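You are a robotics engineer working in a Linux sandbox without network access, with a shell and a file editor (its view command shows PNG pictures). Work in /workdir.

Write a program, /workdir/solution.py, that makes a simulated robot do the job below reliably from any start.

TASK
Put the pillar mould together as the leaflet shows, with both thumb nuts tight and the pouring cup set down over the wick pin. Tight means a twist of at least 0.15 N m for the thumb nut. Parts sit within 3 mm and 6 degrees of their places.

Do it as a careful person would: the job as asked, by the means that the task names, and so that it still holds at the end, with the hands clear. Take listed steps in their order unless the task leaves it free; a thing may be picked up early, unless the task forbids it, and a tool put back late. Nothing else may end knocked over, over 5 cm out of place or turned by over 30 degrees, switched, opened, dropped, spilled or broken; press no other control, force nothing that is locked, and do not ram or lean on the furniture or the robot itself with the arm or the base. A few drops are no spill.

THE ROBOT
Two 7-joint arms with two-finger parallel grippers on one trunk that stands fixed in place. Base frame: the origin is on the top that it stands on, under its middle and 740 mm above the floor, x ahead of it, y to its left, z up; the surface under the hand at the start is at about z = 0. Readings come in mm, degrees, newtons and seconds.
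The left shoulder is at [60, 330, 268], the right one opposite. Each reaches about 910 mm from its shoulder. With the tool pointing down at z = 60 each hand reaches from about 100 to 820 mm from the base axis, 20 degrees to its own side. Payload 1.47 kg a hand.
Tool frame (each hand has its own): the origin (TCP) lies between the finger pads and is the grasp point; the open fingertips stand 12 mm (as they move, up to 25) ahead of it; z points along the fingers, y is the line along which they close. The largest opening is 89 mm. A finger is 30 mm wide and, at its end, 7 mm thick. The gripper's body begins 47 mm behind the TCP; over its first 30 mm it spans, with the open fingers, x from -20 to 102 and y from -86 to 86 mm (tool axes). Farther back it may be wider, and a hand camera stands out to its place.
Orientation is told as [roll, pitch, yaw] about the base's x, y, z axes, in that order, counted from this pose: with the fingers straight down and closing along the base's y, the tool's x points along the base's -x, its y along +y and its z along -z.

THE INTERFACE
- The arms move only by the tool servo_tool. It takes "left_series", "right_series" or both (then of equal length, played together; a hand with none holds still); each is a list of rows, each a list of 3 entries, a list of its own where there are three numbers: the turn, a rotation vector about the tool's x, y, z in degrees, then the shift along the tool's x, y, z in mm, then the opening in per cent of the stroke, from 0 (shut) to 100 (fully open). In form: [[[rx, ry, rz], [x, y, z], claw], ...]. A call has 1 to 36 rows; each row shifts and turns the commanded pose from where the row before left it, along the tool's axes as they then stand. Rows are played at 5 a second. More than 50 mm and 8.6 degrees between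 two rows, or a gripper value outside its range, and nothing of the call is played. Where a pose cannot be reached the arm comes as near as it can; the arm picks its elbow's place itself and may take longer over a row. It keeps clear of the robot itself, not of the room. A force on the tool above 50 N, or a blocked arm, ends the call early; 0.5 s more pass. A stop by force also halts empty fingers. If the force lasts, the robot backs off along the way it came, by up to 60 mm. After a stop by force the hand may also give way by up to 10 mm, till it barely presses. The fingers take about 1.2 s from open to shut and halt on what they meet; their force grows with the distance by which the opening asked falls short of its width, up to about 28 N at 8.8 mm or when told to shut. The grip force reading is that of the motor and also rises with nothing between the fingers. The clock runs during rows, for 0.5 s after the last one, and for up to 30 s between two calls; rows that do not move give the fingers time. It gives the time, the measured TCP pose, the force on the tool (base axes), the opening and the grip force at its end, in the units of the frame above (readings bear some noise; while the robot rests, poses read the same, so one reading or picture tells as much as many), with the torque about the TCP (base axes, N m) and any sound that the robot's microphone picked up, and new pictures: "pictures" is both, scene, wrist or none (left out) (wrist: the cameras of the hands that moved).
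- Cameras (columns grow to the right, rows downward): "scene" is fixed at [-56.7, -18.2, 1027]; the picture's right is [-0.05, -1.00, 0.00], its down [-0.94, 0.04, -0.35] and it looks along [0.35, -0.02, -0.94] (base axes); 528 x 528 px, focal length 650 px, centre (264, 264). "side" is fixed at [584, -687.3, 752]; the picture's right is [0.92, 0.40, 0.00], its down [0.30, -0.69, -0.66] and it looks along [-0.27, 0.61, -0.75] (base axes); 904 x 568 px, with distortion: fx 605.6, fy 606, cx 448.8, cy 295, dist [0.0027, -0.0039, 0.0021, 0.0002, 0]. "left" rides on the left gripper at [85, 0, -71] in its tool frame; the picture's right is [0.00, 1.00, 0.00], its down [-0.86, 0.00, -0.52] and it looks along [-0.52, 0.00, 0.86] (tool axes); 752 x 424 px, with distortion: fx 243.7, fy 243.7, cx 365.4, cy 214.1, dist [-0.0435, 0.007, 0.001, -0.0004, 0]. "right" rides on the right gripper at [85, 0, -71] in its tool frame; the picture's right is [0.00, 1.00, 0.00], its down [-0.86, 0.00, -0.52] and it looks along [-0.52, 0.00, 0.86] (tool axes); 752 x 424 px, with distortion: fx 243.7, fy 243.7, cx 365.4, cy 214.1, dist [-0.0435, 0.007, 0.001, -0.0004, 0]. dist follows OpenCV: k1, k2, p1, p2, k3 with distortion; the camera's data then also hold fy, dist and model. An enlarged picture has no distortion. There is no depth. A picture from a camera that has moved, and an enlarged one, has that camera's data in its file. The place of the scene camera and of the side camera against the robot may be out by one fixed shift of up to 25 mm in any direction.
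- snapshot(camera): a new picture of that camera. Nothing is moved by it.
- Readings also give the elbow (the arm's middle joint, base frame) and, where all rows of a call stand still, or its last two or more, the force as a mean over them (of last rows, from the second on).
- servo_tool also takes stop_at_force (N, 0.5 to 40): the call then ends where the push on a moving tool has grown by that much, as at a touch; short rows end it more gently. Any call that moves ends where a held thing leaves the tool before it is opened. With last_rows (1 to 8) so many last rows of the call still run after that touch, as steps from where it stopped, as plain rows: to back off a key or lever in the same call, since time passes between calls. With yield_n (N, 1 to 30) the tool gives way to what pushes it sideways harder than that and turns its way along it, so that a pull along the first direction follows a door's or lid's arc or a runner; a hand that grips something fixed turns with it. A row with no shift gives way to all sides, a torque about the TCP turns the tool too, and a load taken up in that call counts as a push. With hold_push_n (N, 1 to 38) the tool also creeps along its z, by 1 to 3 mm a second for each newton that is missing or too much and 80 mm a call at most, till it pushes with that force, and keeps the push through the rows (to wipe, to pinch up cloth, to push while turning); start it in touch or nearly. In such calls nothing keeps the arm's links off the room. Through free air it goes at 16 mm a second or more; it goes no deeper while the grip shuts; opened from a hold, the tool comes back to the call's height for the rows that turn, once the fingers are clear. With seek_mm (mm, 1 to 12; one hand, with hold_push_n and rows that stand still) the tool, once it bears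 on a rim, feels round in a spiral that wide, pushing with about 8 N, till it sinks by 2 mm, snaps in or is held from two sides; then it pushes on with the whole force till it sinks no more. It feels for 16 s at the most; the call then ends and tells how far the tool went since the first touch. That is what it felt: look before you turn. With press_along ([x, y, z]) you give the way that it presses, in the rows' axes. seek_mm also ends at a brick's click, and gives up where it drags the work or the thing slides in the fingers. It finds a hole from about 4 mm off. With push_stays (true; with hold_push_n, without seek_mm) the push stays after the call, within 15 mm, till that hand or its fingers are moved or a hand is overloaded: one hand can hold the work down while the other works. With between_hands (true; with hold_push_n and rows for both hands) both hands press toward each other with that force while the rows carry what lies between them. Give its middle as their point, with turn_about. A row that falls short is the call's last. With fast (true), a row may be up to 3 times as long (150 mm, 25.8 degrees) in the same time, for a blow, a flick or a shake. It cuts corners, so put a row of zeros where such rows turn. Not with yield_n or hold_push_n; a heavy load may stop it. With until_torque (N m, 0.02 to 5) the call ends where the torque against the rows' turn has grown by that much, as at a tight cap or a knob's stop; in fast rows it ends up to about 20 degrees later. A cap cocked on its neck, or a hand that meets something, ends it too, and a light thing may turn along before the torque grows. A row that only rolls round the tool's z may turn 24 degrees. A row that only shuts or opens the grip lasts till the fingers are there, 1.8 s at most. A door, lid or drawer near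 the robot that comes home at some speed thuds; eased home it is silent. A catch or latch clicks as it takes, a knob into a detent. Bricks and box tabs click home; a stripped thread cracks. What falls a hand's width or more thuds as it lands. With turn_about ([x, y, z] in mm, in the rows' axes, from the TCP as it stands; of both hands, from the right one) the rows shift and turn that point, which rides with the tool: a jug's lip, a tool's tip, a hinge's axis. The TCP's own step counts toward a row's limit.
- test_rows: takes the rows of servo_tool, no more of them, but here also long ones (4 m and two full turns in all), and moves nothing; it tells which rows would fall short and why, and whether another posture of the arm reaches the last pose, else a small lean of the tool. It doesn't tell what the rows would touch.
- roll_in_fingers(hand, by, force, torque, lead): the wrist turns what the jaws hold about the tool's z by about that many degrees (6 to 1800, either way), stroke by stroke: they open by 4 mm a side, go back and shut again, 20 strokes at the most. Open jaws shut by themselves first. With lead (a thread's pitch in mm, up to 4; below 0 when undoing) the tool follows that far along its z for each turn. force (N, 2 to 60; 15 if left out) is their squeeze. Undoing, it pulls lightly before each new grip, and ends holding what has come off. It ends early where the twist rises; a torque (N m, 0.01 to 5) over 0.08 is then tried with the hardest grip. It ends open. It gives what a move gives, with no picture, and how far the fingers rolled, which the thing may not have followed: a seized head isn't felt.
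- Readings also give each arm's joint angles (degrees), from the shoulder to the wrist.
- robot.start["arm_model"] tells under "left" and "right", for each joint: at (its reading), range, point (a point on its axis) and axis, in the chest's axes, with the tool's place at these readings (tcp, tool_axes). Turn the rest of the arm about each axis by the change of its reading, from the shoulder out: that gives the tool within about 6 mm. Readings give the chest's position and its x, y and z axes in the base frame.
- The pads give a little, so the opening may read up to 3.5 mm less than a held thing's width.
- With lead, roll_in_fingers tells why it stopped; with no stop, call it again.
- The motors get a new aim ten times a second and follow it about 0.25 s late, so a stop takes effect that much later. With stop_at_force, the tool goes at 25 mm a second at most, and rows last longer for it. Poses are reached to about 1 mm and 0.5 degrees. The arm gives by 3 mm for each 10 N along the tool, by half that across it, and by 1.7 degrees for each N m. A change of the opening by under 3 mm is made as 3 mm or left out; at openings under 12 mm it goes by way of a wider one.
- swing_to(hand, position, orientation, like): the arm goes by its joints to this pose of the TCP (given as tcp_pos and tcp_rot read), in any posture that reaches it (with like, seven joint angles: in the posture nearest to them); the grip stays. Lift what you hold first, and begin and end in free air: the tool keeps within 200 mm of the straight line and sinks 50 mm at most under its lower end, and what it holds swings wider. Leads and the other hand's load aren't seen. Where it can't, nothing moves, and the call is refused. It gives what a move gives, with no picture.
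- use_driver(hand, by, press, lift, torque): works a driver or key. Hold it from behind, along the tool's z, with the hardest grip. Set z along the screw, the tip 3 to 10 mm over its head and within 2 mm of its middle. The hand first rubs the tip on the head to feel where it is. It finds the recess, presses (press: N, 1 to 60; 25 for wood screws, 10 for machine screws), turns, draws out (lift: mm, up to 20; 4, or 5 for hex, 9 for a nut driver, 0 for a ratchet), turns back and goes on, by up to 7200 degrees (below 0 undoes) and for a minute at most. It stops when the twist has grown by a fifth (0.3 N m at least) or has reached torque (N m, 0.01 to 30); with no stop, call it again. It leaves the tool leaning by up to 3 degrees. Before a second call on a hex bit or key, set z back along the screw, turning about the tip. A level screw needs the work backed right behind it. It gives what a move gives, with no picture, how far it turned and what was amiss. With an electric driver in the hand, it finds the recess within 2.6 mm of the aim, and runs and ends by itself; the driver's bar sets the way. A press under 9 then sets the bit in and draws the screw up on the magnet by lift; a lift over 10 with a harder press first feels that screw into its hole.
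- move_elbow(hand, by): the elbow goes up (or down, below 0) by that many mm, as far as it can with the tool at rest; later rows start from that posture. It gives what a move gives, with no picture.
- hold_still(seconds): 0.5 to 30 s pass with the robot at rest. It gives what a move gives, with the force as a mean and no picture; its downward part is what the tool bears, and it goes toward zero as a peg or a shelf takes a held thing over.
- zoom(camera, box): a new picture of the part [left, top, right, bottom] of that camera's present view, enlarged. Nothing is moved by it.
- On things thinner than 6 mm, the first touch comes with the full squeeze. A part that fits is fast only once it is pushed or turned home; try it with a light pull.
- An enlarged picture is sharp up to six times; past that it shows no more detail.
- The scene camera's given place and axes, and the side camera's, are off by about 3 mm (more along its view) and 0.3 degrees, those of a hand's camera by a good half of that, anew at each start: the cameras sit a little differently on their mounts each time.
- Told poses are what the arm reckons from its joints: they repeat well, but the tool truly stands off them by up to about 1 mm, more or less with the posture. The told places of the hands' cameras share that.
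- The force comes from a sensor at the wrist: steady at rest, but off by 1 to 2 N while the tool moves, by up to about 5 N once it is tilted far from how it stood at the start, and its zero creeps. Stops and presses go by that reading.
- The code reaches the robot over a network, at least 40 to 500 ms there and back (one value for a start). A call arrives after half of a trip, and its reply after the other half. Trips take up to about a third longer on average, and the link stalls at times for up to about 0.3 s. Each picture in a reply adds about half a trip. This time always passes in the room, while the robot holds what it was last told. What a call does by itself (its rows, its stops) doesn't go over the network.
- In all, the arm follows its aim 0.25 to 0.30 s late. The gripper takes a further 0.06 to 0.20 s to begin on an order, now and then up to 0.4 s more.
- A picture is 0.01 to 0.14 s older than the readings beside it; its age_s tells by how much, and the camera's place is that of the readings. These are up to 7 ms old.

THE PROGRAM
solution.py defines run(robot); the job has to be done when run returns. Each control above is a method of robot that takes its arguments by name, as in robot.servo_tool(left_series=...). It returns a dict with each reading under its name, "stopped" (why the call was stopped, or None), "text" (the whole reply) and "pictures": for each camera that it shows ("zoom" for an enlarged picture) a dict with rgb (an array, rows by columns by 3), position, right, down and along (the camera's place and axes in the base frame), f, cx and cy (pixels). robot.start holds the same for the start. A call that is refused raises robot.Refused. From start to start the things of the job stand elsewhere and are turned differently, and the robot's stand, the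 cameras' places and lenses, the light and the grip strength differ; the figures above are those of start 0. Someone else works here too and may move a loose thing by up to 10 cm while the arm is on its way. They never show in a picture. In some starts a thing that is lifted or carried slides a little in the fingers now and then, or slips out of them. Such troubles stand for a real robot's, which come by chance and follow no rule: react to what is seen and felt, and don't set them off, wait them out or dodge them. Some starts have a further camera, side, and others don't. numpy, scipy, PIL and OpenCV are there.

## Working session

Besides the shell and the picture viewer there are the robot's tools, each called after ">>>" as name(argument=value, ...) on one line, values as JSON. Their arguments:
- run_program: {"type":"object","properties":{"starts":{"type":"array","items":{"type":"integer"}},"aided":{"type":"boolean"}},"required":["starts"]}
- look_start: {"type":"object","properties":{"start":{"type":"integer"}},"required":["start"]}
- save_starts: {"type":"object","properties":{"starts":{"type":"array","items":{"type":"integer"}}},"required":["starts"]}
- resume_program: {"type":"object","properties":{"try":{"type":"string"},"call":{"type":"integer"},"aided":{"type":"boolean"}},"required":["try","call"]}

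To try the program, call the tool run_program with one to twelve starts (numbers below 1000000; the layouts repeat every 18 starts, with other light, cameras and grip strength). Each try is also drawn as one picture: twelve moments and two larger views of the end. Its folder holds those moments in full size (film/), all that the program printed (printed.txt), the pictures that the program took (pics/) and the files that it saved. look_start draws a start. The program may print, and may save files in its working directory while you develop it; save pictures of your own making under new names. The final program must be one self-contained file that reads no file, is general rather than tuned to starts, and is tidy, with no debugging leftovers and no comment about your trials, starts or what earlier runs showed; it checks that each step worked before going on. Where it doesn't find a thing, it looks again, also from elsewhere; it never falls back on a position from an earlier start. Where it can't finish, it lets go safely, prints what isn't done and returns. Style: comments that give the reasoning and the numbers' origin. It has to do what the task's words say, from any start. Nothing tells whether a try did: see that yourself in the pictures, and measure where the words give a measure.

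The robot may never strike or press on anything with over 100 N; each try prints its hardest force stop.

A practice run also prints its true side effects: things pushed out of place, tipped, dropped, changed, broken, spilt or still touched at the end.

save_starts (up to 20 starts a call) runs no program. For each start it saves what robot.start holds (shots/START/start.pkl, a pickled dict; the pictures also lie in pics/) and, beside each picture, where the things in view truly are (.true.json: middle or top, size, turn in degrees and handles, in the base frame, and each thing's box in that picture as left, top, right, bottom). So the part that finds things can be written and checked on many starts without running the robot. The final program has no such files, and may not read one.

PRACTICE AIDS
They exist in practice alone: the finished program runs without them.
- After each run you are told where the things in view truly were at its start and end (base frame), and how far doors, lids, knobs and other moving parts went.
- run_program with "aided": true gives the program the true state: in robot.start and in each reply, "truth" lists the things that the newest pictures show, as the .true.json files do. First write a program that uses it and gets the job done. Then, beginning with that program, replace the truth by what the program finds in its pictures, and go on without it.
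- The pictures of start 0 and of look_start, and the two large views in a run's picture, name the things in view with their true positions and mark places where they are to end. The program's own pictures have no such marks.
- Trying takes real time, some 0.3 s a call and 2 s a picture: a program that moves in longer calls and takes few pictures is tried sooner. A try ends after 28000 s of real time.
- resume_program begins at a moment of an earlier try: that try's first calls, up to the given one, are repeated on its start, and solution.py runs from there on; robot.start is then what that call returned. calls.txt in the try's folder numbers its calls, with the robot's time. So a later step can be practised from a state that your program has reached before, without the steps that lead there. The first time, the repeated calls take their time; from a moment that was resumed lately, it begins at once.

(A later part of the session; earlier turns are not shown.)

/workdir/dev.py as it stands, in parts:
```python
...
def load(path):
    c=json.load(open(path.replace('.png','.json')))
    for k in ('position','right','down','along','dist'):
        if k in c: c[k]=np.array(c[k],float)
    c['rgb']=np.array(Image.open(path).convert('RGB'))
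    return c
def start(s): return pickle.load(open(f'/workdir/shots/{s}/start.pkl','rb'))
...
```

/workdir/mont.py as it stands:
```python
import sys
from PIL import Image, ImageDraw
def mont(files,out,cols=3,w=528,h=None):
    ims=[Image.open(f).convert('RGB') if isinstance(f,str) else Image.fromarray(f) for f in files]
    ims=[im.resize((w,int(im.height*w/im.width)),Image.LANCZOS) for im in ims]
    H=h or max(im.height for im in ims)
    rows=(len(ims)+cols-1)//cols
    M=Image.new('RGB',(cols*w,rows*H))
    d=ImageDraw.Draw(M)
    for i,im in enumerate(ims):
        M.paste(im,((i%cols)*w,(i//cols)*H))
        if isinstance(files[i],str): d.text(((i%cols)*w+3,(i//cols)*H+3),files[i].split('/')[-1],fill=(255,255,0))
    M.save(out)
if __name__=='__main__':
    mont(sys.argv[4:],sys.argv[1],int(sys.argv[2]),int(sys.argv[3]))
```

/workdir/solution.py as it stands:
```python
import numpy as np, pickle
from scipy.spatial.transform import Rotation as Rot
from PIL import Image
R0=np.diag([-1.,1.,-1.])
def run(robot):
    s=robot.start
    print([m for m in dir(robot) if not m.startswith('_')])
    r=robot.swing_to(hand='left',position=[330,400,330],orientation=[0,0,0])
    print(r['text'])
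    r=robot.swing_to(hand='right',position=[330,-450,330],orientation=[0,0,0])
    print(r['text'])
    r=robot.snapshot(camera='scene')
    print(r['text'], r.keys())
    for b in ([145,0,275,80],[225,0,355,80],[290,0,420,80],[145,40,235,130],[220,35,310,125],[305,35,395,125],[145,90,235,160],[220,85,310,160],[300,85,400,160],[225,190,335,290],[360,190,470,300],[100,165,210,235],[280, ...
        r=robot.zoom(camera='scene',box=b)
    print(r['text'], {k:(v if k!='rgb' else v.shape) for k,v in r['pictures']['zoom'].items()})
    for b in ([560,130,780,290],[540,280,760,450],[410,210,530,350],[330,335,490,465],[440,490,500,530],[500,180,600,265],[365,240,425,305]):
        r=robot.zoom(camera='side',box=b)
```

View /workdir/v/a.png

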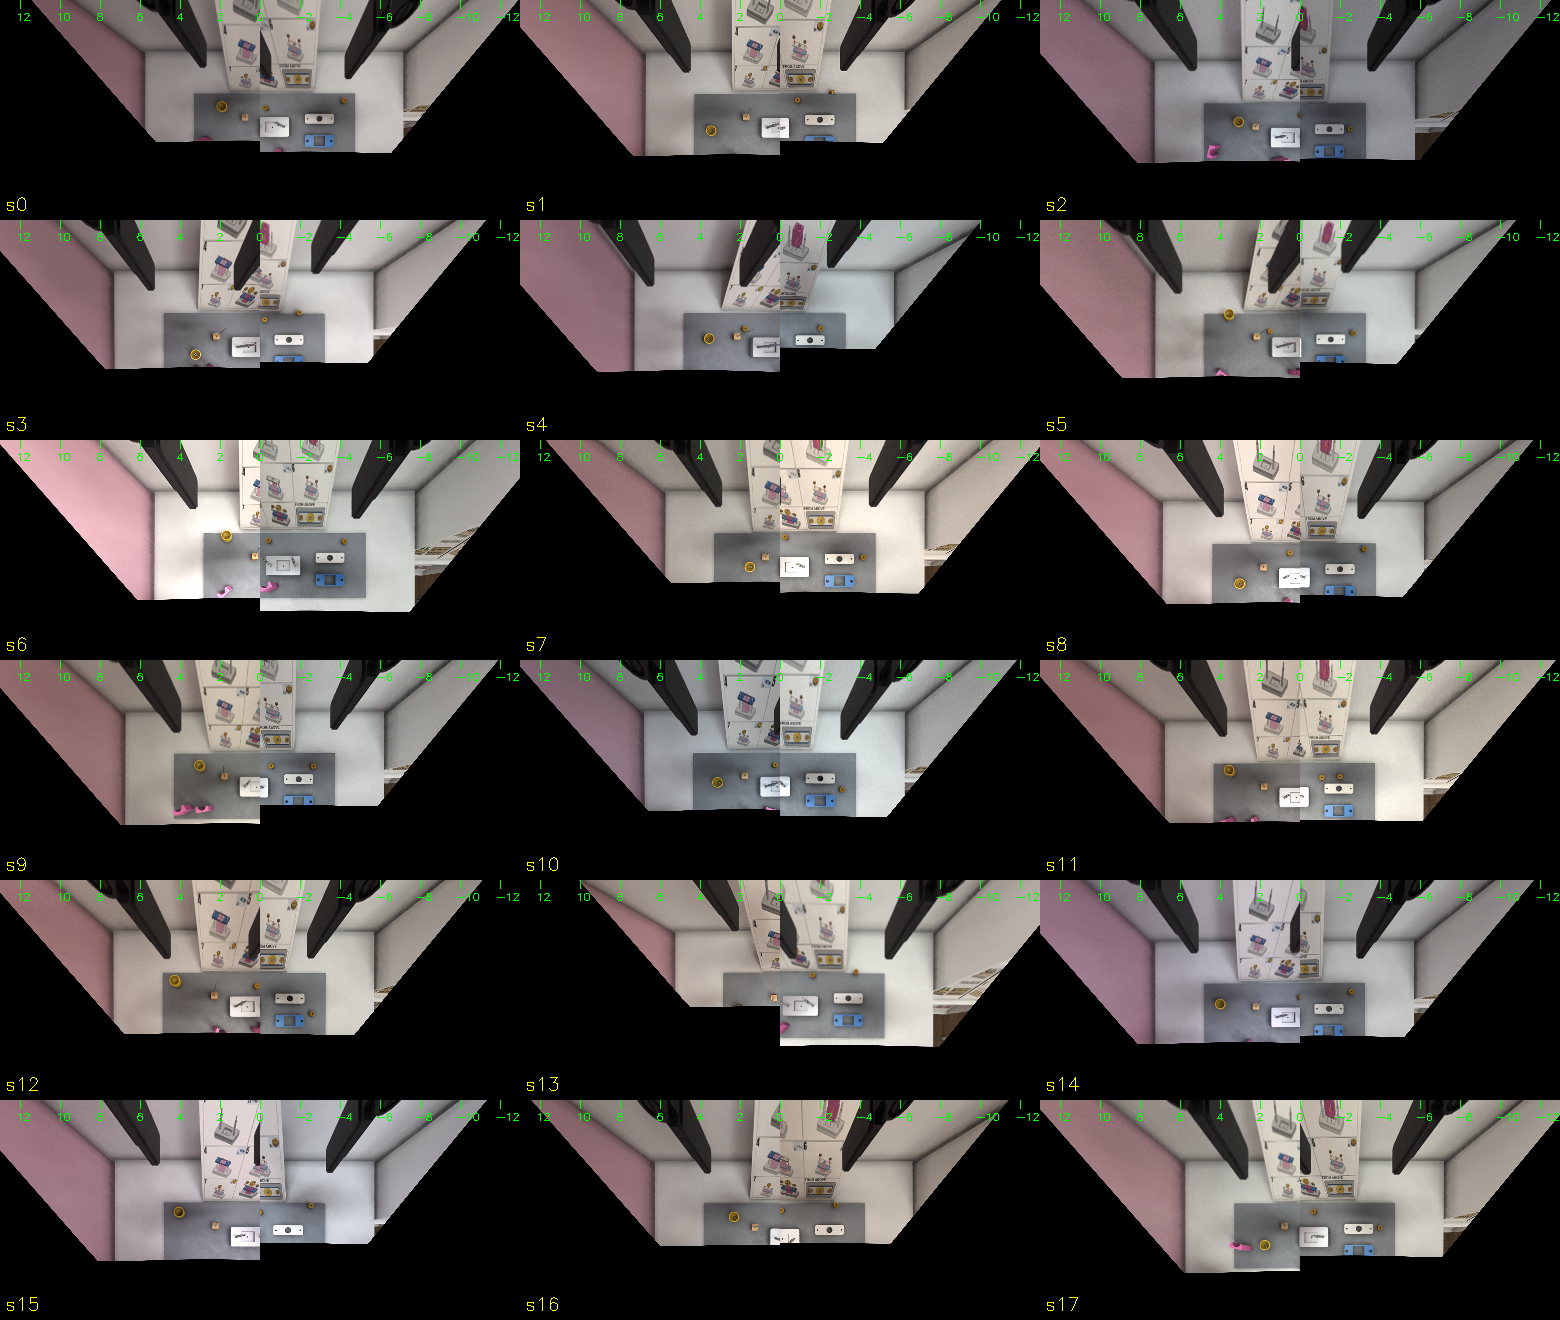

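View /workdir/v/b.png

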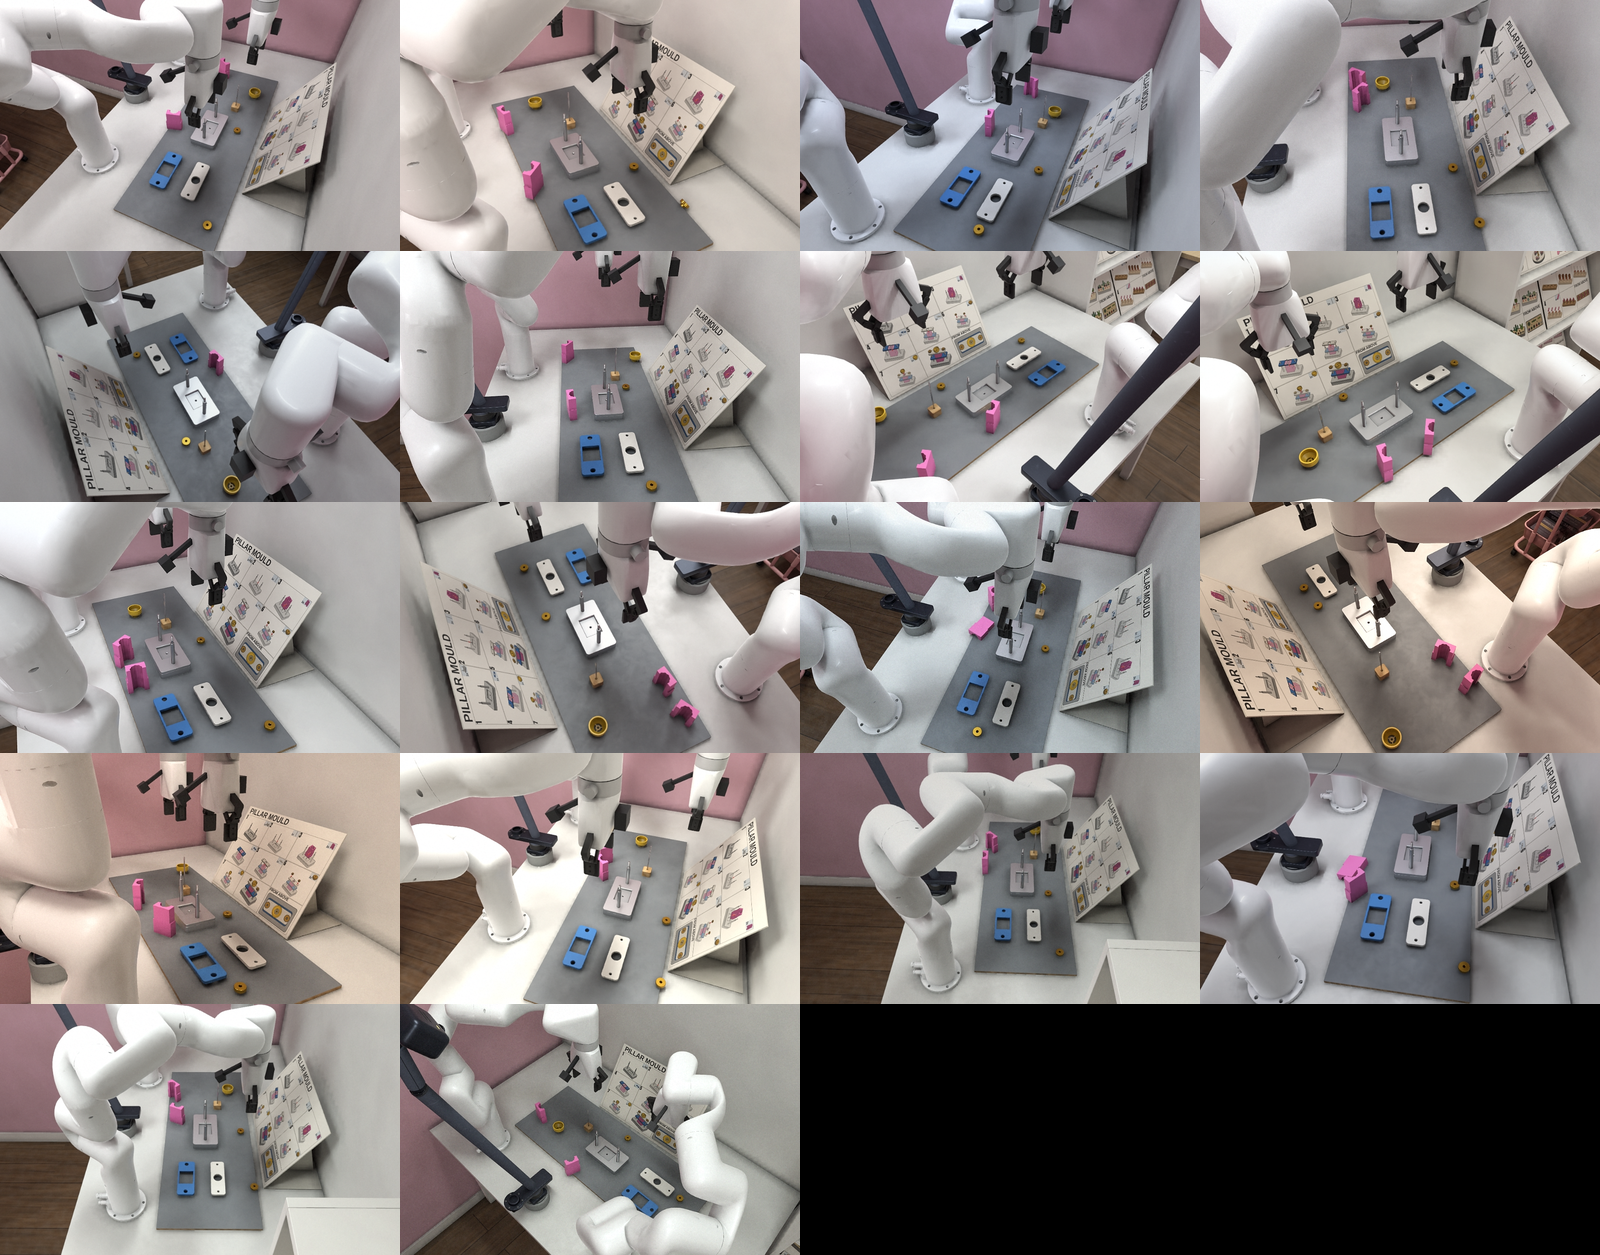

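```bash
cd /workdir
cat > exp_base.py <<'EOF'
import numpy as np, pickle, math
from scipy.spatial.transform import Rotation as Rot
R0=np.diag([-1.,1.,-1.])
def rpy(r,p,y): return Rot.from_euler('xyz',[r,p,y],degrees=True).as_matrix()@R0
def to_rpy(R): return Rot.from_matrix(R@R0.T).as_euler('xyz',degrees=True)
class H:
    def __init__(s,robot,name):
        s.robot=robot; s.name=name; s.claw=100; s.read(robot.start); s.cp=s.p.copy(); s.cR=s.R.copy(); s.log=[]
    def read(s,r):
        n=s.name; s.r=r; s.p=np.array(r[n+'_tcp_pos']); s.R=rpy(*r[n+'_tcp_rot']); s.q=r[n+'_joint angles']
    def show(s,tag=''):
        n=s.name;r=s.r
        print(tag,n,'t',r['t'],r[n+'_tcp_pos'],r[n+'_tcp_rot'],'cmd',s.cp.round(1),'q',s.q,'el',r[n+'_elbow'],'F',r[n+'_ft_force'],'T',r[n+'_torque'],'w',r[n+'_width'],r[n+'_gripper_force'],r['stopped'])
        extra=[l for l in r['text'].split('\n') if not l.startswith(('left_','right_','t:','chest'))]
        if extra: print('    ',extra)
    def rows(s,rows,**kw):
        r=s.robot.servo_tool(**{s.name+'_series':rows},**kw); s.read(r)
        if r['stopped']: s.cp=s.p.copy(); s.cR=s.R.copy()
        return r
    def go(s,p=None,R=None,claw=None,step=30,turn=8,still=0,tag='',**kw):
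        p=s.cp if p is None else np.array(p,float); R=s.cR if R is None else R
        if claw is not None: s.claw=claw
        rv=Rot.from_matrix(s.cR.T@R).as_rotvec(degrees=True)
        n=max(1,math.ceil(max(np.linalg.norm(p-s.cp)/step,np.linalg.norm(rv)/turn)))
        rows=[];d=(p-s.cp)/n;Rc=s.cR
        for i in range(n):
            rows.append([list(map(float,rv/n)),list(map(float,Rc.T@d)),s.claw]); Rc=Rc@Rot.from_rotvec(rv/n,degrees=True).as_matrix()
        rows+= [[[0,0,0],[0,0,0],s.claw]]*still
        s.cp=p.copy(); s.cR=R.copy()
        for i in range(0,len(rows),36):
            r=s.rows(rows[i:i+36],**kw)
            if r['stopped']: break
        s.show(tag); s.log.append((s.p,s.R,s.q))
        return r
    def zoom(s,P,k=6,cam=None):
        cam=cam or s.name
        c=s.robot.start['pictures'][cam]
        if cam in('left','right'):
            pos=s.p+s.R@np.array([85,0,-71.]); A=np.array([[0,1,0],[-.856,0,-.517],[-.517,0,.856]])@s.R.T
        else: pos=c['position']; A=np.array([c['right'],c['down'],c['along']])
        q=A@(np.array(P,float)-pos); u=c['f']*q[:2]/q[2]+[c['cx'],c['cy']]
        h,w=c['rgb'].shape[:2]; u=np.clip(u,[w/k/2,h/k/2],[w-w/k/2,h-h/k/2])
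        r=s.robot.zoom(camera=cam,box=[int(u[0]-w/k/2),int(u[1]-h/k/2),int(u[0]+w/k/2),int(u[1]+h/k/2)])
        return r['pictures']['zoom']
EOF
cat exp_base.py > solution.py; cat >> solution.py <<'EOF'
def run(robot):
    L=H(robot,'left'); Rr=H(robot,'right')
    L.go([430,200,300],rpy(0,0,45))
    L.go([400,300,300],rpy(0,0,90))
    L.go(still=5)
    L.go([400,300,299]); L.go([400.5,300,299]);L.go([401,300,299]);L.go([401,300.5,299]);L.go([401,300,299]);L.go([400,300,300]); L.go(still=5)
    # gripper seen square-on from the side camera
    C=robot.start['pictures']['side']['position']
    P=np.array([400,-250,300.])
    v=(C-P)/np.linalg.norm(C-P)
    z=np.array([0,0,-1.]); z-=v*(z@v); z/=np.linalg.norm(z)
    Rr.go(P,rpy(0,0,-70))
    x=-v; Rm=np.c_[x,np.cross(z,x),z]
    print(to_rpy(Rm))
    Rr.go(P,Rm)
    for claw in (100,70,56,30,5):
        Rr.go(claw=claw,still=6)
        Rr.zoom(P-z*50,2.5,'side')
        robot.snapshot(camera='right')
    Rr.zoom(P-z*120,1.3,'side')
    y=v; Rm=np.c_[np.cross(y,z),y,z]
    Rr.go(P,Rm,claw=100,still=6)
    Rr.zoom(P-z*50,2.5,'side')
    Rr.zoom(P-z*120,1.3,'side')
    Rr.go(P,rpy(0,0,-90))
    pickle.dump((L.log,Rr.log),open('log.pkl','wb'))
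EOF
```

```text
(no output)
```

>>> run_program(starts=[0])

```text
start 0: the program ran to its end; ended at 46 s after 32 calls; force stops 0; side effects: none; picture: runs/003_start0/film.png
truly, at the start (base frame, mm): wick pin middle [413.0, 80.0, 75.0], turned -90.0 degrees; mould half middle [295.0, 269.0, 49.0], turned 142.0 degrees; mould half middle [234.0, -104.0, 49.0], turned -166.0 degrees; clamp collar middle [298.0, -290.0, 21.0], turned -90.0 degrees; top plate middle [403.0, -290.0, 21.0], turned -90.0 degrees; pouring cup middle [461.0, 184.0, 25.0], turned 28.0 degrees; thumb nut middle [457.0, -33.0, 16.0], turned 145.0 degrees; thumb nut middle [491.0, -408.0, 16.0], turned 124.0 degrees; pillar mould leaflet middle [646.0, -57.0, 133.0], turned -90.0 degrees; mould base middle [363.0, -70.0, 70.0], turned -90.0 degrees; grey work board middle [373.0, -70.0, 17.0], turned -90.0 degrees
truly, at the end (base frame, mm): wick pin middle [413.0, 80.0, 75.0], turned -90.0 degrees; mould half middle [295.0, 269.0, 49.0], turned 142.0 degrees; mould half middle [234.0, -104.0, 49.0], turned -166.0 degrees; clamp collar middle [298.0, -290.0, 21.0], turned -90.0 degrees; top plate middle [403.0, -290.0, 21.0], turned -90.0 degrees; pouring cup middle [461.0, 184.0, 25.0], turned 28.0 degrees; thumb nut middle [457.0, -33.0, 16.0], turned 145.0 degrees; thumb nut middle [491.0, -408.0, 16.0], turned 124.0 degrees; mould base middle [363.0, -70.0, 70.0], turned -90.0 degrees; grey work board middle [373.0, -70.0, 17.0], turned -90.0 degrees; pillar mould leaflet middle [646.0, -57.0, 133.0], turned -90.0 degrees
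 79.5, -78.5] el [23.0, -450.9, 537.9] F [0.1, 0.1, 0.0] T [-0.01, 0.01, 0.0] w 88.7 0.2 None
     ["right joints allow a turn about the tool's z of: [280.0, -150.0]"]
[ 6.36110936e-15 -4.36128500e+01 -6.71804051e+01]
 right t 19.3 [399.7, -250.0, 300.2] [0.0, -43.4, -67.1] cmd [ 400. -250.  300.] q [56.3, -21.8, -13.7, 132.6, -44.8, 89.0, -59.3] el [36.1, -388.0, 559.0] F [0.3, -0.2, 0.6] T [0.07, 0.04, 0.01] w 88.7 0.1 None
     ["right joints allow a turn about the tool's z of: [240.0, -120.0]"]
 right t 21.6 [399.6, -249.8, 300.2] [0.0, -43.3, -67.1] cmd [ 400. -250.  300.] q [56.3, -21.8, -13.7, 132.6, -44.7, 89.0, -59.3] el [36.1, -388.0, 559.0] F [0.3, -0.3, 0.6] T [0.08, 0.04, 0.02] w 88.7 0.2 None
     ["right joints allow a turn about the tool's z of: [240.0, -120.0]"]
 right t 25.2 [399.6, -249.8, 300.2] [0.0, -43.3, -67.1] cmd [ 400. -250.  300.] q [56.3, -21.8, -13.7, 132.6, -44.7, 89.0, -59.3] el [36.1, -388.0, 559.0] F [0.3, -0.3, 0.6] T [0.08, 0.04, 0.03] w 61.9 0.0 None
     ["right joints allow a turn about the tool's z of: [240.0, -120.0]"]
 right t 28.8 [399.6, -249.8, 300.1] [0.0, -43.3, -67.1] cmd [ 400. -250.  300.] q [56.3, -21.8, -13.7, 132.6, -44.7, 89.0, -59.3] el [36.1, -388.0, 559.0] F [0.2, -0.3, 0.6] T [0.08, 0.04, 0.02] w 50.0 0.1 None
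     ["right joints allow a turn about the tool's z of: [240.0, -120.0]"]
 right t 32.3 [399.6, -249.8, 300.1] [0.0, -43.3, -67.1] cmd [ 400. -250.  300.] q [56.3, -21.8, -13.7, 132.6, -44.7, 89.0, -59.3] el [36.1, -388.0, 559.0] F [0.2, -0.4, 0.5] T [0.08, 0.03, 0.04] w 26.8 0.0 None
     ["right joints allow a turn about the tool's z of: [240.0, -120.0]"]
 right t 36.0 [399.6, -249.8, 300.0] [0.0, -43.3, -67.1] cmd [ 400. -250.  300.] q [56.3, -21.8, -13.7, 132.6, -44.7, 89.0, -59.3] el [36.1, -388.0, 559.0] F [0.3, -0.3, 0.7] T [0.09, 0.04, 0.03] w 4.0 0.1 None
     ["right joints allow a turn about the tool's z of: [240.0, -120.0]"]
 right t 41.8 [399.5, -249.8, 299.7] [43.8, 0.2, -157.3] cmd [ 400. -250.  300.] q [46.2, -21.0, -5.0, 133.1, -42.8, 86.7, 29.2] el [24.1, -374.0, 560.2] F [0.3, -0.4, 0.5] T [0.07, 0.05, 0.03] w 88.7 0.0 None
     ["right joints allow a turn about the tool's z of: [150.0, -210.0]"]
 right t 45.6 [399.5, -250.2, 299.9] [0.2, -0.1, -89.8] cmd [ 400. -250.  300.] q [64.4, -35.1, -39.2, 128.6, -21.8, 80.6, -55.8] el [30.9, -466.0, 531.1] F [0.0, -0.3, 0.0] T [0.05, 0.0, 0.0] w 88.7 0.0 None
     ["right joints allow a turn about the tool's z of: [260.0, -170.0]"]
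```

```bash
cd /workdir; grep -v "joints allow" runs/003_start0/printed.txt | head -14; ls runs/003_start0/pics | grep png; P=runs/003_start0/pics; python3 mont.py v/a.png 2 780 $P/*_zoom.png; python3 mont.py v/b.png 3 520 $P/*_right.png
```

```text
 left t 2.0 [430.0, 199.8, 299.7] [0.0, 0.3, 44.9] cmd [430. 200. 300.] q [20.4, -16.7, -1.1, 122.2, 0.0, 74.6, -115.7] el [29.1, 343.1, 564.0] F [0.1, -0.2, -0.2] T [0.04, 0.01, 0.0] w 88.7 0.1 None
 left t 4.0 [399.6, 299.9, 300.5] [0.0, 0.1, 90.0] cmd [400. 300. 300.] q [8.9, -27.0, -3.1, 130.6, -1.4, 76.4, -83.6] el [-25.0, 346.0, 553.2] F [0.0, -0.2, 0.0] T [0.03, 0.01, 0.0] w 88.7 0.2 None
 left t 6.1 [400.0, 299.4, 300.7] [0.0, 0.0, 89.8] cmd [400. 300. 300.] q [9.0, -26.9, -3.1, 130.5, -1.4, 76.4, -83.6] el [-23.9, 346.0, 553.1] F [0.1, 0.1, 0.1] T [-0.01, 0.01, 0.0] w 88.7 0.2 None
 left t 7.2 [400.0, 299.4, 299.5] [0.1, 0.0, 89.8] cmd [400. 300. 299.] q [9.0, -26.9, -3.1, 130.7, -1.4, 76.2, -83.6] el [-23.9, 346.0, 553.1] F [0.2, 0.2, -0.1] T [-0.03, 0.03, 0.0] w 88.7 0.1 None
 left t 8.3 [400.9, 299.2, 299.9] [0.0, 0.0, 89.8] cmd [400.5 300.  299. ] q [9.0, -26.7, -3.1, 130.5, -1.4, 76.2, -83.6] el [-22.9, 346.1, 553.2] F [0.0, -0.1, -0.1] T [0.02, 0.0, 0.0] w 88.7 0.0 None
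 left t 9.3 [400.9, 299.2, 299.8] [0.0, 0.0, 89.8] cmd [401. 300. 299.] q [9.0, -26.7, -3.1, 130.5, -1.4, 76.2, -83.6] el [-22.9, 346.1, 553.2] F [0.0, 0.1, 0.0] T [-0.02, 0.0, 0.0] w 88.7 0.1 None
 left t 10.4 [401.0, 300.3, 299.5] [0.0, 0.0, 89.8] cmd [401.  300.5 299. ] q [8.9, -26.7, -3.2, 130.6, -1.5, 76.2, -83.8] el [-22.9, 346.1, 553.2] F [0.1, -0.3, -0.1] T [0.04, 0.01, 0.0] w 88.7 0.0 None
 left t 11.4 [401.0, 300.2, 299.5] [0.0, 0.0, 89.8] cmd [401. 300. 299.] q [8.9, -26.7, -3.2, 130.6, -1.5, 76.2, -83.8] el [-22.9, 346.1, 553.2] F [0.0, 0.0, 0.0] T [0.0, 0.0, 0.01] w 88.7 0.0 None
 left t 12.5 [399.9, 299.5, 300.6] [0.0, 0.0, 89.8] cmd [400. 300. 300.] q [9.0, -26.9, -3.1, 130.6, -1.5, 76.4, -83.6] el [-24.0, 346.0, 553.0] F [0.2, -0.2, -0.2] T [0.03, 0.03, 0.0] w 88.7 0.0 None
 left t 14.6 [400.0, 299.6, 300.5] [0.0, 0.0, 89.8] cmd [400. 300. 300.] q [9.0, -26.9, -3.1, 130.6, -1.5, 76.4, -83.6] el [-24.0, 346.0, 553.0] F [0.2, -0.1, -0.2] T [0.01, 0.04, 0.0] w 88.7 0.1 None
 right t 17.2 [399.7, -250.4, 300.2] [0.0, -0.2, -70.1] cmd [ 400. -250.  300.] q [58.9, -32.7, -35.6, 128.7, -18.8, 79.5, -78.5] el [23.0, -450.9, 537.9] F [0.1, 0.1, 0.0] T [-0.01, 0.01, 0.0] w 88.7 0.2 None
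[ 6.36110936e-15 -4.36128500e+01 -6.71804051e+01]
 right t 19.3 [399.7, -250.0, 300.2] [0.0, -43.4, -67.1] cmd [ 400. -250.  300.] q [56.3, -21.8, -13.7, 132.6, -44.8, 89.0, -59.3] el [36.1, -388.0, 559.0] F [0.3, -0.2, 0.6] T [0.07, 0.04, 0.01] w 88.7 0.1 None
 right t 21.6 [399.6, -249.8, 300.2] [0.0, -43.3, -67.1] cmd [ 400. -250.  300.] q [56.3, -21.8, -13.7, 132.6, -44.7, 89.0, -59.3] el [36.1, -388.0, 559.0] F [0.3, -0.3, 0.6] T [0.08, 0.04, 0.02] w 88.7 0.2 None
000_left.png
000_right.png
000_scene.png
000_side.png
017_zoom.png
018_right.png
021_zoom.png
022_right.png
025_zoom.png
026_right.png
028_zoom.png
029_right.png
032_zoom.png
033_right.png
034_zoom.png
037_zoom.png
038_zoom.png
```

View /workdir/v/a.png

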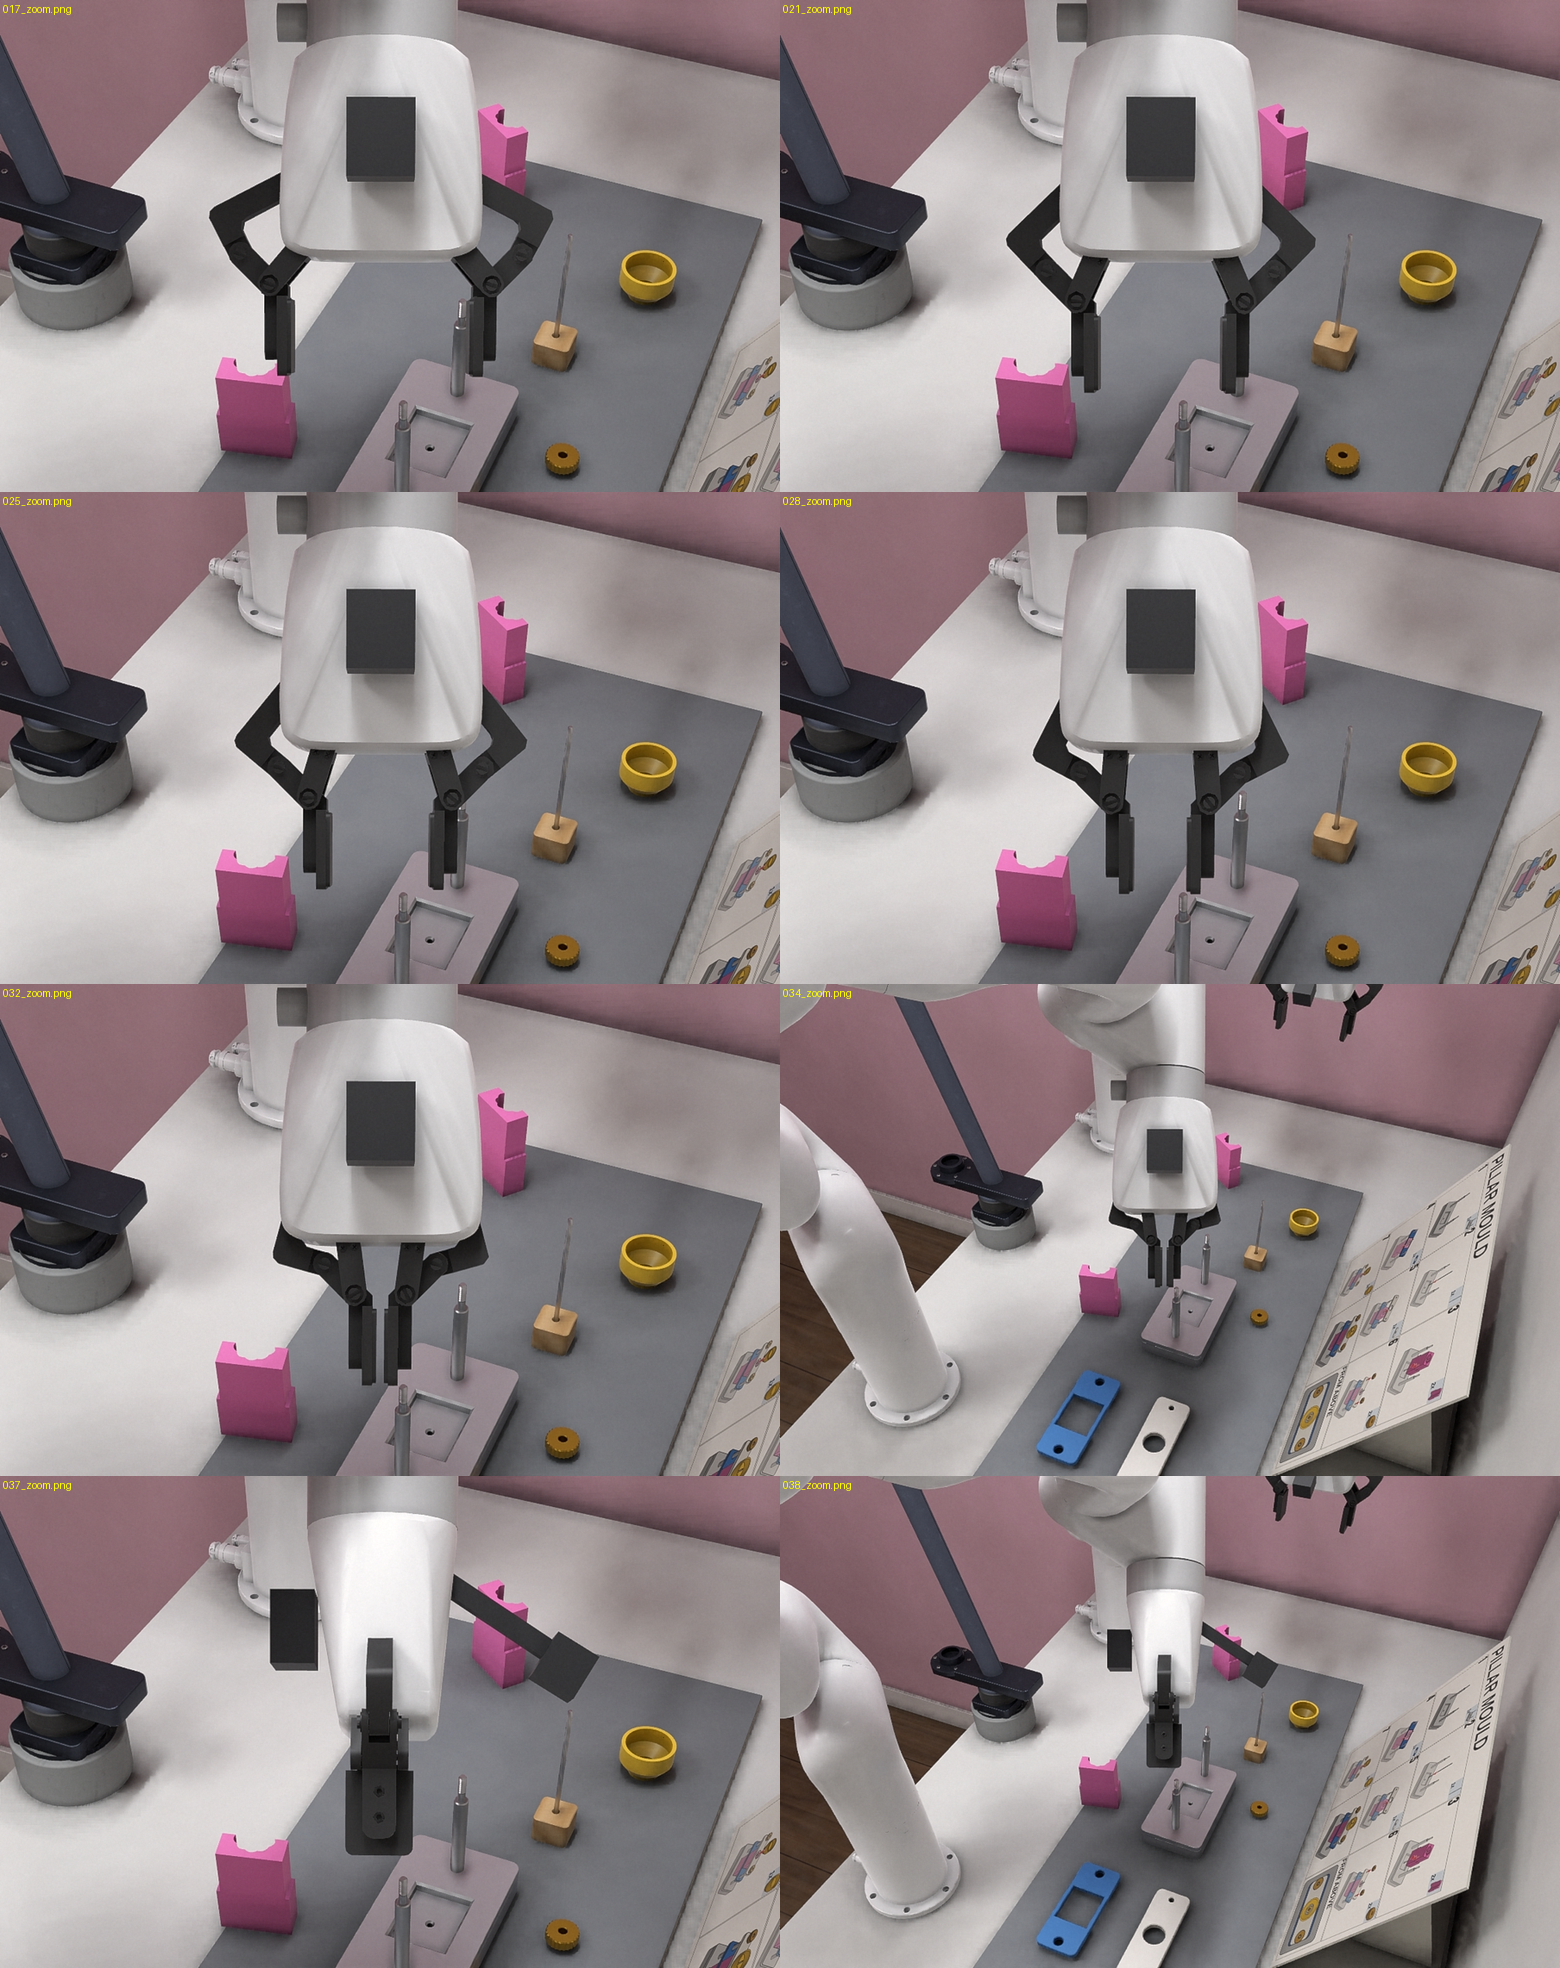

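```bash
cd /workdir
cat exp_base.py > solution.py; cat >> solution.py <<'EOF'
def run(robot):
    L=H(robot,'left'); Rr=H(robot,'right')
    pics=[]
    def look(h,tag,P,yaw,back,z,zooms,via=200):
        R=rpy(0,0,yaw); p=np.array([P[0],P[1],z],float)+back*R[:,0]
        if via:
            h.go([*h.cp[:2],max(via,h.cp[2])]); h.go([*p[:2],via],R)
        r=h.go(p,R,pictures='wrist',still=1)
        pics.append((tag,h.name,h.p,h.R,r['pictures'][h.name]))
        for Q,k in zooms:
            pics.append((tag,h.name,h.p,h.R,h.zoom(Q,k)))
    L.go([400,300,300],rpy(0,0,90))
    B=np.array([363,-70,30.])
    look(Rr,'nut',[491,-408],-30,70,45,[([491,-408,16],6)])
    look(Rr,'nut',[491,-408],-30,-20,70,[([491,-408,16],6)],via=0)
    look(Rr,'plate',[403,-290],-90,-10,110,[([403,-290,25],2.2),([403,-346,25],6)])
    look(Rr,'plate',[403,-290],-20,-10,110,[([403,-290,25],2.5)],via=0)
    look(Rr,'collar',[298,-290],-90,-10,110,[([298,-290,25],2.2),([298,-346,25],6)],via=0)
    look(Rr,'collar',[298,-290],-90,100,55,[([298,-330,20],3)],via=0)
    look(Rr,'base',B,-90,-20,180,[(B,2),(B,6)])
    look(Rr,'base',B,-180,-20,180,[(B+[0,0,30],2),(B,6)],via=0)
    look(Rr,'base',B,-180,70,160,[(B+[0,56,85],6),(B+[0,-56,85],6)],via=0)
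    look(Rr,'half',[234,-104],-166,10,150,[([234,-104,55],3.5)])
    look(Rr,'half',[234,-104],-90,90,130,[([234,-104,50],3.5)],via=0)
    Rr.go([300,-200,220]);Rr.go([400,-350,250],rpy(0,0,-90))
    look(L,'cup',[461,184],90,-40,180,[([461,184,25],6)])
    look(L,'cup',[461,184],240,-30,110,[([461,184,25],5)])
    look(L,'cup',[461,184],270,80,50,[([461,184,25],5)],via=0)
    look(L,'pin',[413,80],220,30,180,[([413,80,130],6),([413,80,33],6)])
    look(L,'half',[295,269],232,10,150,[([295,269,55],3.5)])
    look(L,'half',[295,269],52,10,150,[([295,269,55],3.5)],via=0)
    look(L,'base',B,90,-20,180,[(B,2),(B,6)])
    look(L,'base',B,180,-20,180,[(B+[0,0,30],2),(B,6)],via=0)
    pickle.dump((L.log,Rr.log),open('log.pkl','wb'))
    pickle.dump(pics,open('pics.pkl','wb'))
EOF
```

```text
(no output)
```

>>> run_program(starts=[0], aided=true)

```text
start 0: the program ran to its end; ended at 97 s after 67 calls; force stops 0; side effects: none; picture: runs/004_start0/film.png
truly, at the start (base frame, mm): wick pin middle [413.0, 80.0, 75.0], turned -90.0 degrees; mould half middle [295.0, 269.0, 49.0], turned 142.0 degrees; mould half middle [234.0, -104.0, 49.0], turned -166.0 degrees; clamp collar middle [298.0, -290.0, 21.0], turned -90.0 degrees; top plate middle [403.0, -290.0, 21.0], turned -90.0 degrees; pouring cup middle [461.0, 184.0, 25.0], turned 28.0 degrees; thumb nut middle [457.0, -33.0, 16.0], turned 145.0 degrees; thumb nut middle [491.0, -408.0, 16.0], turned 124.0 degrees; pillar mould leaflet middle [646.0, -57.0, 133.0], turned -90.0 degrees; mould base middle [363.0, -70.0, 70.0], turned -90.0 degrees; grey work board middle [373.0, -70.0, 17.0], turned -90.0 degrees
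truly, at the end (base frame, mm): wick pin middle [413.0, 80.0, 75.0], turned -90.0 degrees; mould half middle [295.0, 269.0, 49.0], turned 142.0 degrees; mould half middle [234.0, -104.0, 49.0], turned -166.0 degrees; clamp collar middle [298.0, -290.0, 21.0], turned -90.0 degrees; top plate middle [403.0, -290.0, 21.0], turned -90.0 degrees; pouring cup middle [461.0, 184.0, 25.0], turned 28.0 degrees; thumb nut middle [457.0, -33.0, 16.0], turned 145.0 degrees; thumb nut middle [491.0, -408.0, 16.0], turned 124.0 degrees; mould base middle [363.0, -70.0, 70.0], turned -90.0 degrees; grey work board middle [373.0, -70.0, 17.0], turned -90.0 degrees; pillar mould leaflet middle [646.0, -57.0, 133.0], turned -90.0 degrees
[301.1, 276.6, 200.1] [0.1, 0.1, -128.2] cmd [301.2 276.9 200. ] q [6.6, -46.4, 5.2, 159.1, 4.1, 67.1, 60.4] el [-115.2, 346.1, 507.9] F [0.0, 0.2, 0.1] T [-0.03, 0.01, -0.01] w 88.7 0.1 None
     ["left joints allow a turn about the tool's z of: [310.0, -150.0]"]
 left t 83.9 [301.6, 276.2, 150.7] [-0.1, 0.1, -128.3] cmd [301.2 276.9 150. ] q [6.7, -42.1, 6.2, 165.3, 4.8, 56.9, 60.4] el [-97.1, 343.1, 519.7] F [0.4, 0.3, 0.1] T [-0.05, 0.05, 0.0] w 88.7 0.0 None
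     ["left joints allow a turn about the tool's z of: [300.0, -150.0]"]
 left t 89.5 [291.0, 262.6, 150.7] [0.2, 0.0, 29.1] cmd [288.8 261.1 150. ] q [-49.6, -80.9, 56.5, 160.7, 55.3, 91.8, 175.6] el [-90.9, 85.2, 343.1] F [-0.1, 0.2, -0.2] T [-0.03, -0.01, -0.01] w 88.7 0.0 None
     ["left hand out of reach, approached as far as the arm can: row 21 (row 21: the arm would meet the robot's body; short by 1.0 mm and 7.0 degrees)", "left joints allow a turn about the tool's z of: [360.0, 0.0]"]
 left t 91.2 [290.7, 262.4, 155.7] [0.2, 0.2, 29.1] cmd [288.8 261.1 200. ] q [-49.8, -80.7, 55.5, 160.1, 54.3, 92.3, 175.5] el [-90.0, 84.8, 345.2] F [0.0, -0.1, -0.3] T [0.01, 0.0, -0.01] w 88.7 0.0 None
     ["left hand out of reach, approached as far as the arm can: row 1 (row 1: the arm would meet the robot's body; short by 20.0 mm and 0.0 degrees)", "left joints allow a turn about the tool's z of: [360.0, 0.0]"]
 left t 92.3 [290.9, 262.3, 155.7] [0.2, 0.2, 29.1] cmd [363. -50. 200.] q [-49.8, -80.7, 55.5, 160.1, 54.3, 92.3, 175.5] el [-90.0, 84.8, 345.2] F [0.0, 0.2, -0.4] T [-0.02, 0.0, -0.01] w 88.7 0.0 None
     ["left hand out of reach, approached as far as the arm can: row 1 (row 1: the arm would meet the robot's body; short by 29.0 mm and 3.0 degrees)", "left joints allow a turn about the tool's z of: [360.0, 0.0]"]
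 left t 93.6 [290.7, 263.3, 135.6] [0.2, 0.2, 29.0] cmd [363. -50. 180.] q [-48.8, -80.5, 59.3, 162.2, 57.8, 90.0, 175.5] el [-93.1, 85.9, 342.8] F [-0.2, 0.3, -0.1] T [-0.05, -0.03, 0.0] w 88.7 0.2 None
     ["left joints allow a turn about the tool's z of: [360.0, 0.0]"]
 left t 95.8 [290.7, 263.2, 135.7] [0.1, 0.1, 30.1] cmd [343. -70. 180.] q [-50.1, -82.8, 59.7, 162.0, 58.9, 92.1, 175.4] el [-90.0, 80.0, 331.3] F [0.2, 0.6, 0.0] T [-0.08, 0.03, -0.01] w 88.7 0.1 None
     ["left hand out of reach, approached as far as the arm can: row 1 (row 1: the arm would meet the robot's body; short by 2.0 mm and 7.0 degrees)", "left joints allow a turn about the tool's z of: [360.0, 0.0]"]
```

```bash
cd /workdir; ls runs/004_start0; python3 -c "
import pickle
from mont import mont
P=pickle.load(open('runs/004_start0/pics.pkl','rb'))
Z=[(i,p) for i,p in enumerate(P) if 'dist' not in p[4]]
print([(i,p[0],p[4]['rgb'].shape[:2],round(p[4]['f'])) for i,p in Z])
mont([p[4]['rgb'] for i,p in Z[:12]],'v/a.png',2,752)
mont([p[4]['rgb'] for i,p in Z[12:24]],'v/b.png',2,752)
"
```

```text
calls.txt
film
film.png
log.pkl
pics
pics.pkl
printed.txt
solution.py
[(1, 'nut', (421, 752), 1396), (3, 'nut', (421, 752), 1458), (5, 'plate', (421, 752), 518), (6, 'plate', (421, 752), 1434), (8, 'plate', (421, 752), 589), (10, 'collar', (421, 752), 516), (11, 'collar', (421, 752), 1434), (13, 'collar', (421, 752), 684), (15, 'base', (421, 752), 464), (16, 'base', (421, 752), 1441), (18, 'base', (421, 752), 465), (19, 'base', (421, 752), 1420), (21, 'base', (421, 752), 1404), (22, 'base', (421, 752), 1402), (24, 'half', (421, 752), 837), (26, 'half', (421, 752), 820), (28, 'cup', (421, 752), 1408), (30, 'cup', (421, 752), 1200), (32, 'cup', (421, 752), 1156), (34, 'pin', (421, 752), 1450), (35, 'pin',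 (421, 752), 1438), (37, 'half', (421, 752), 837), (39, 'half', (421, 752), 836), (41, 'base', (421, 752), 449), (42, 'base', (421, 752), 1286), (44, 'base', (421, 752), 449), (45, 'base', (421, 752), 1306)]
```

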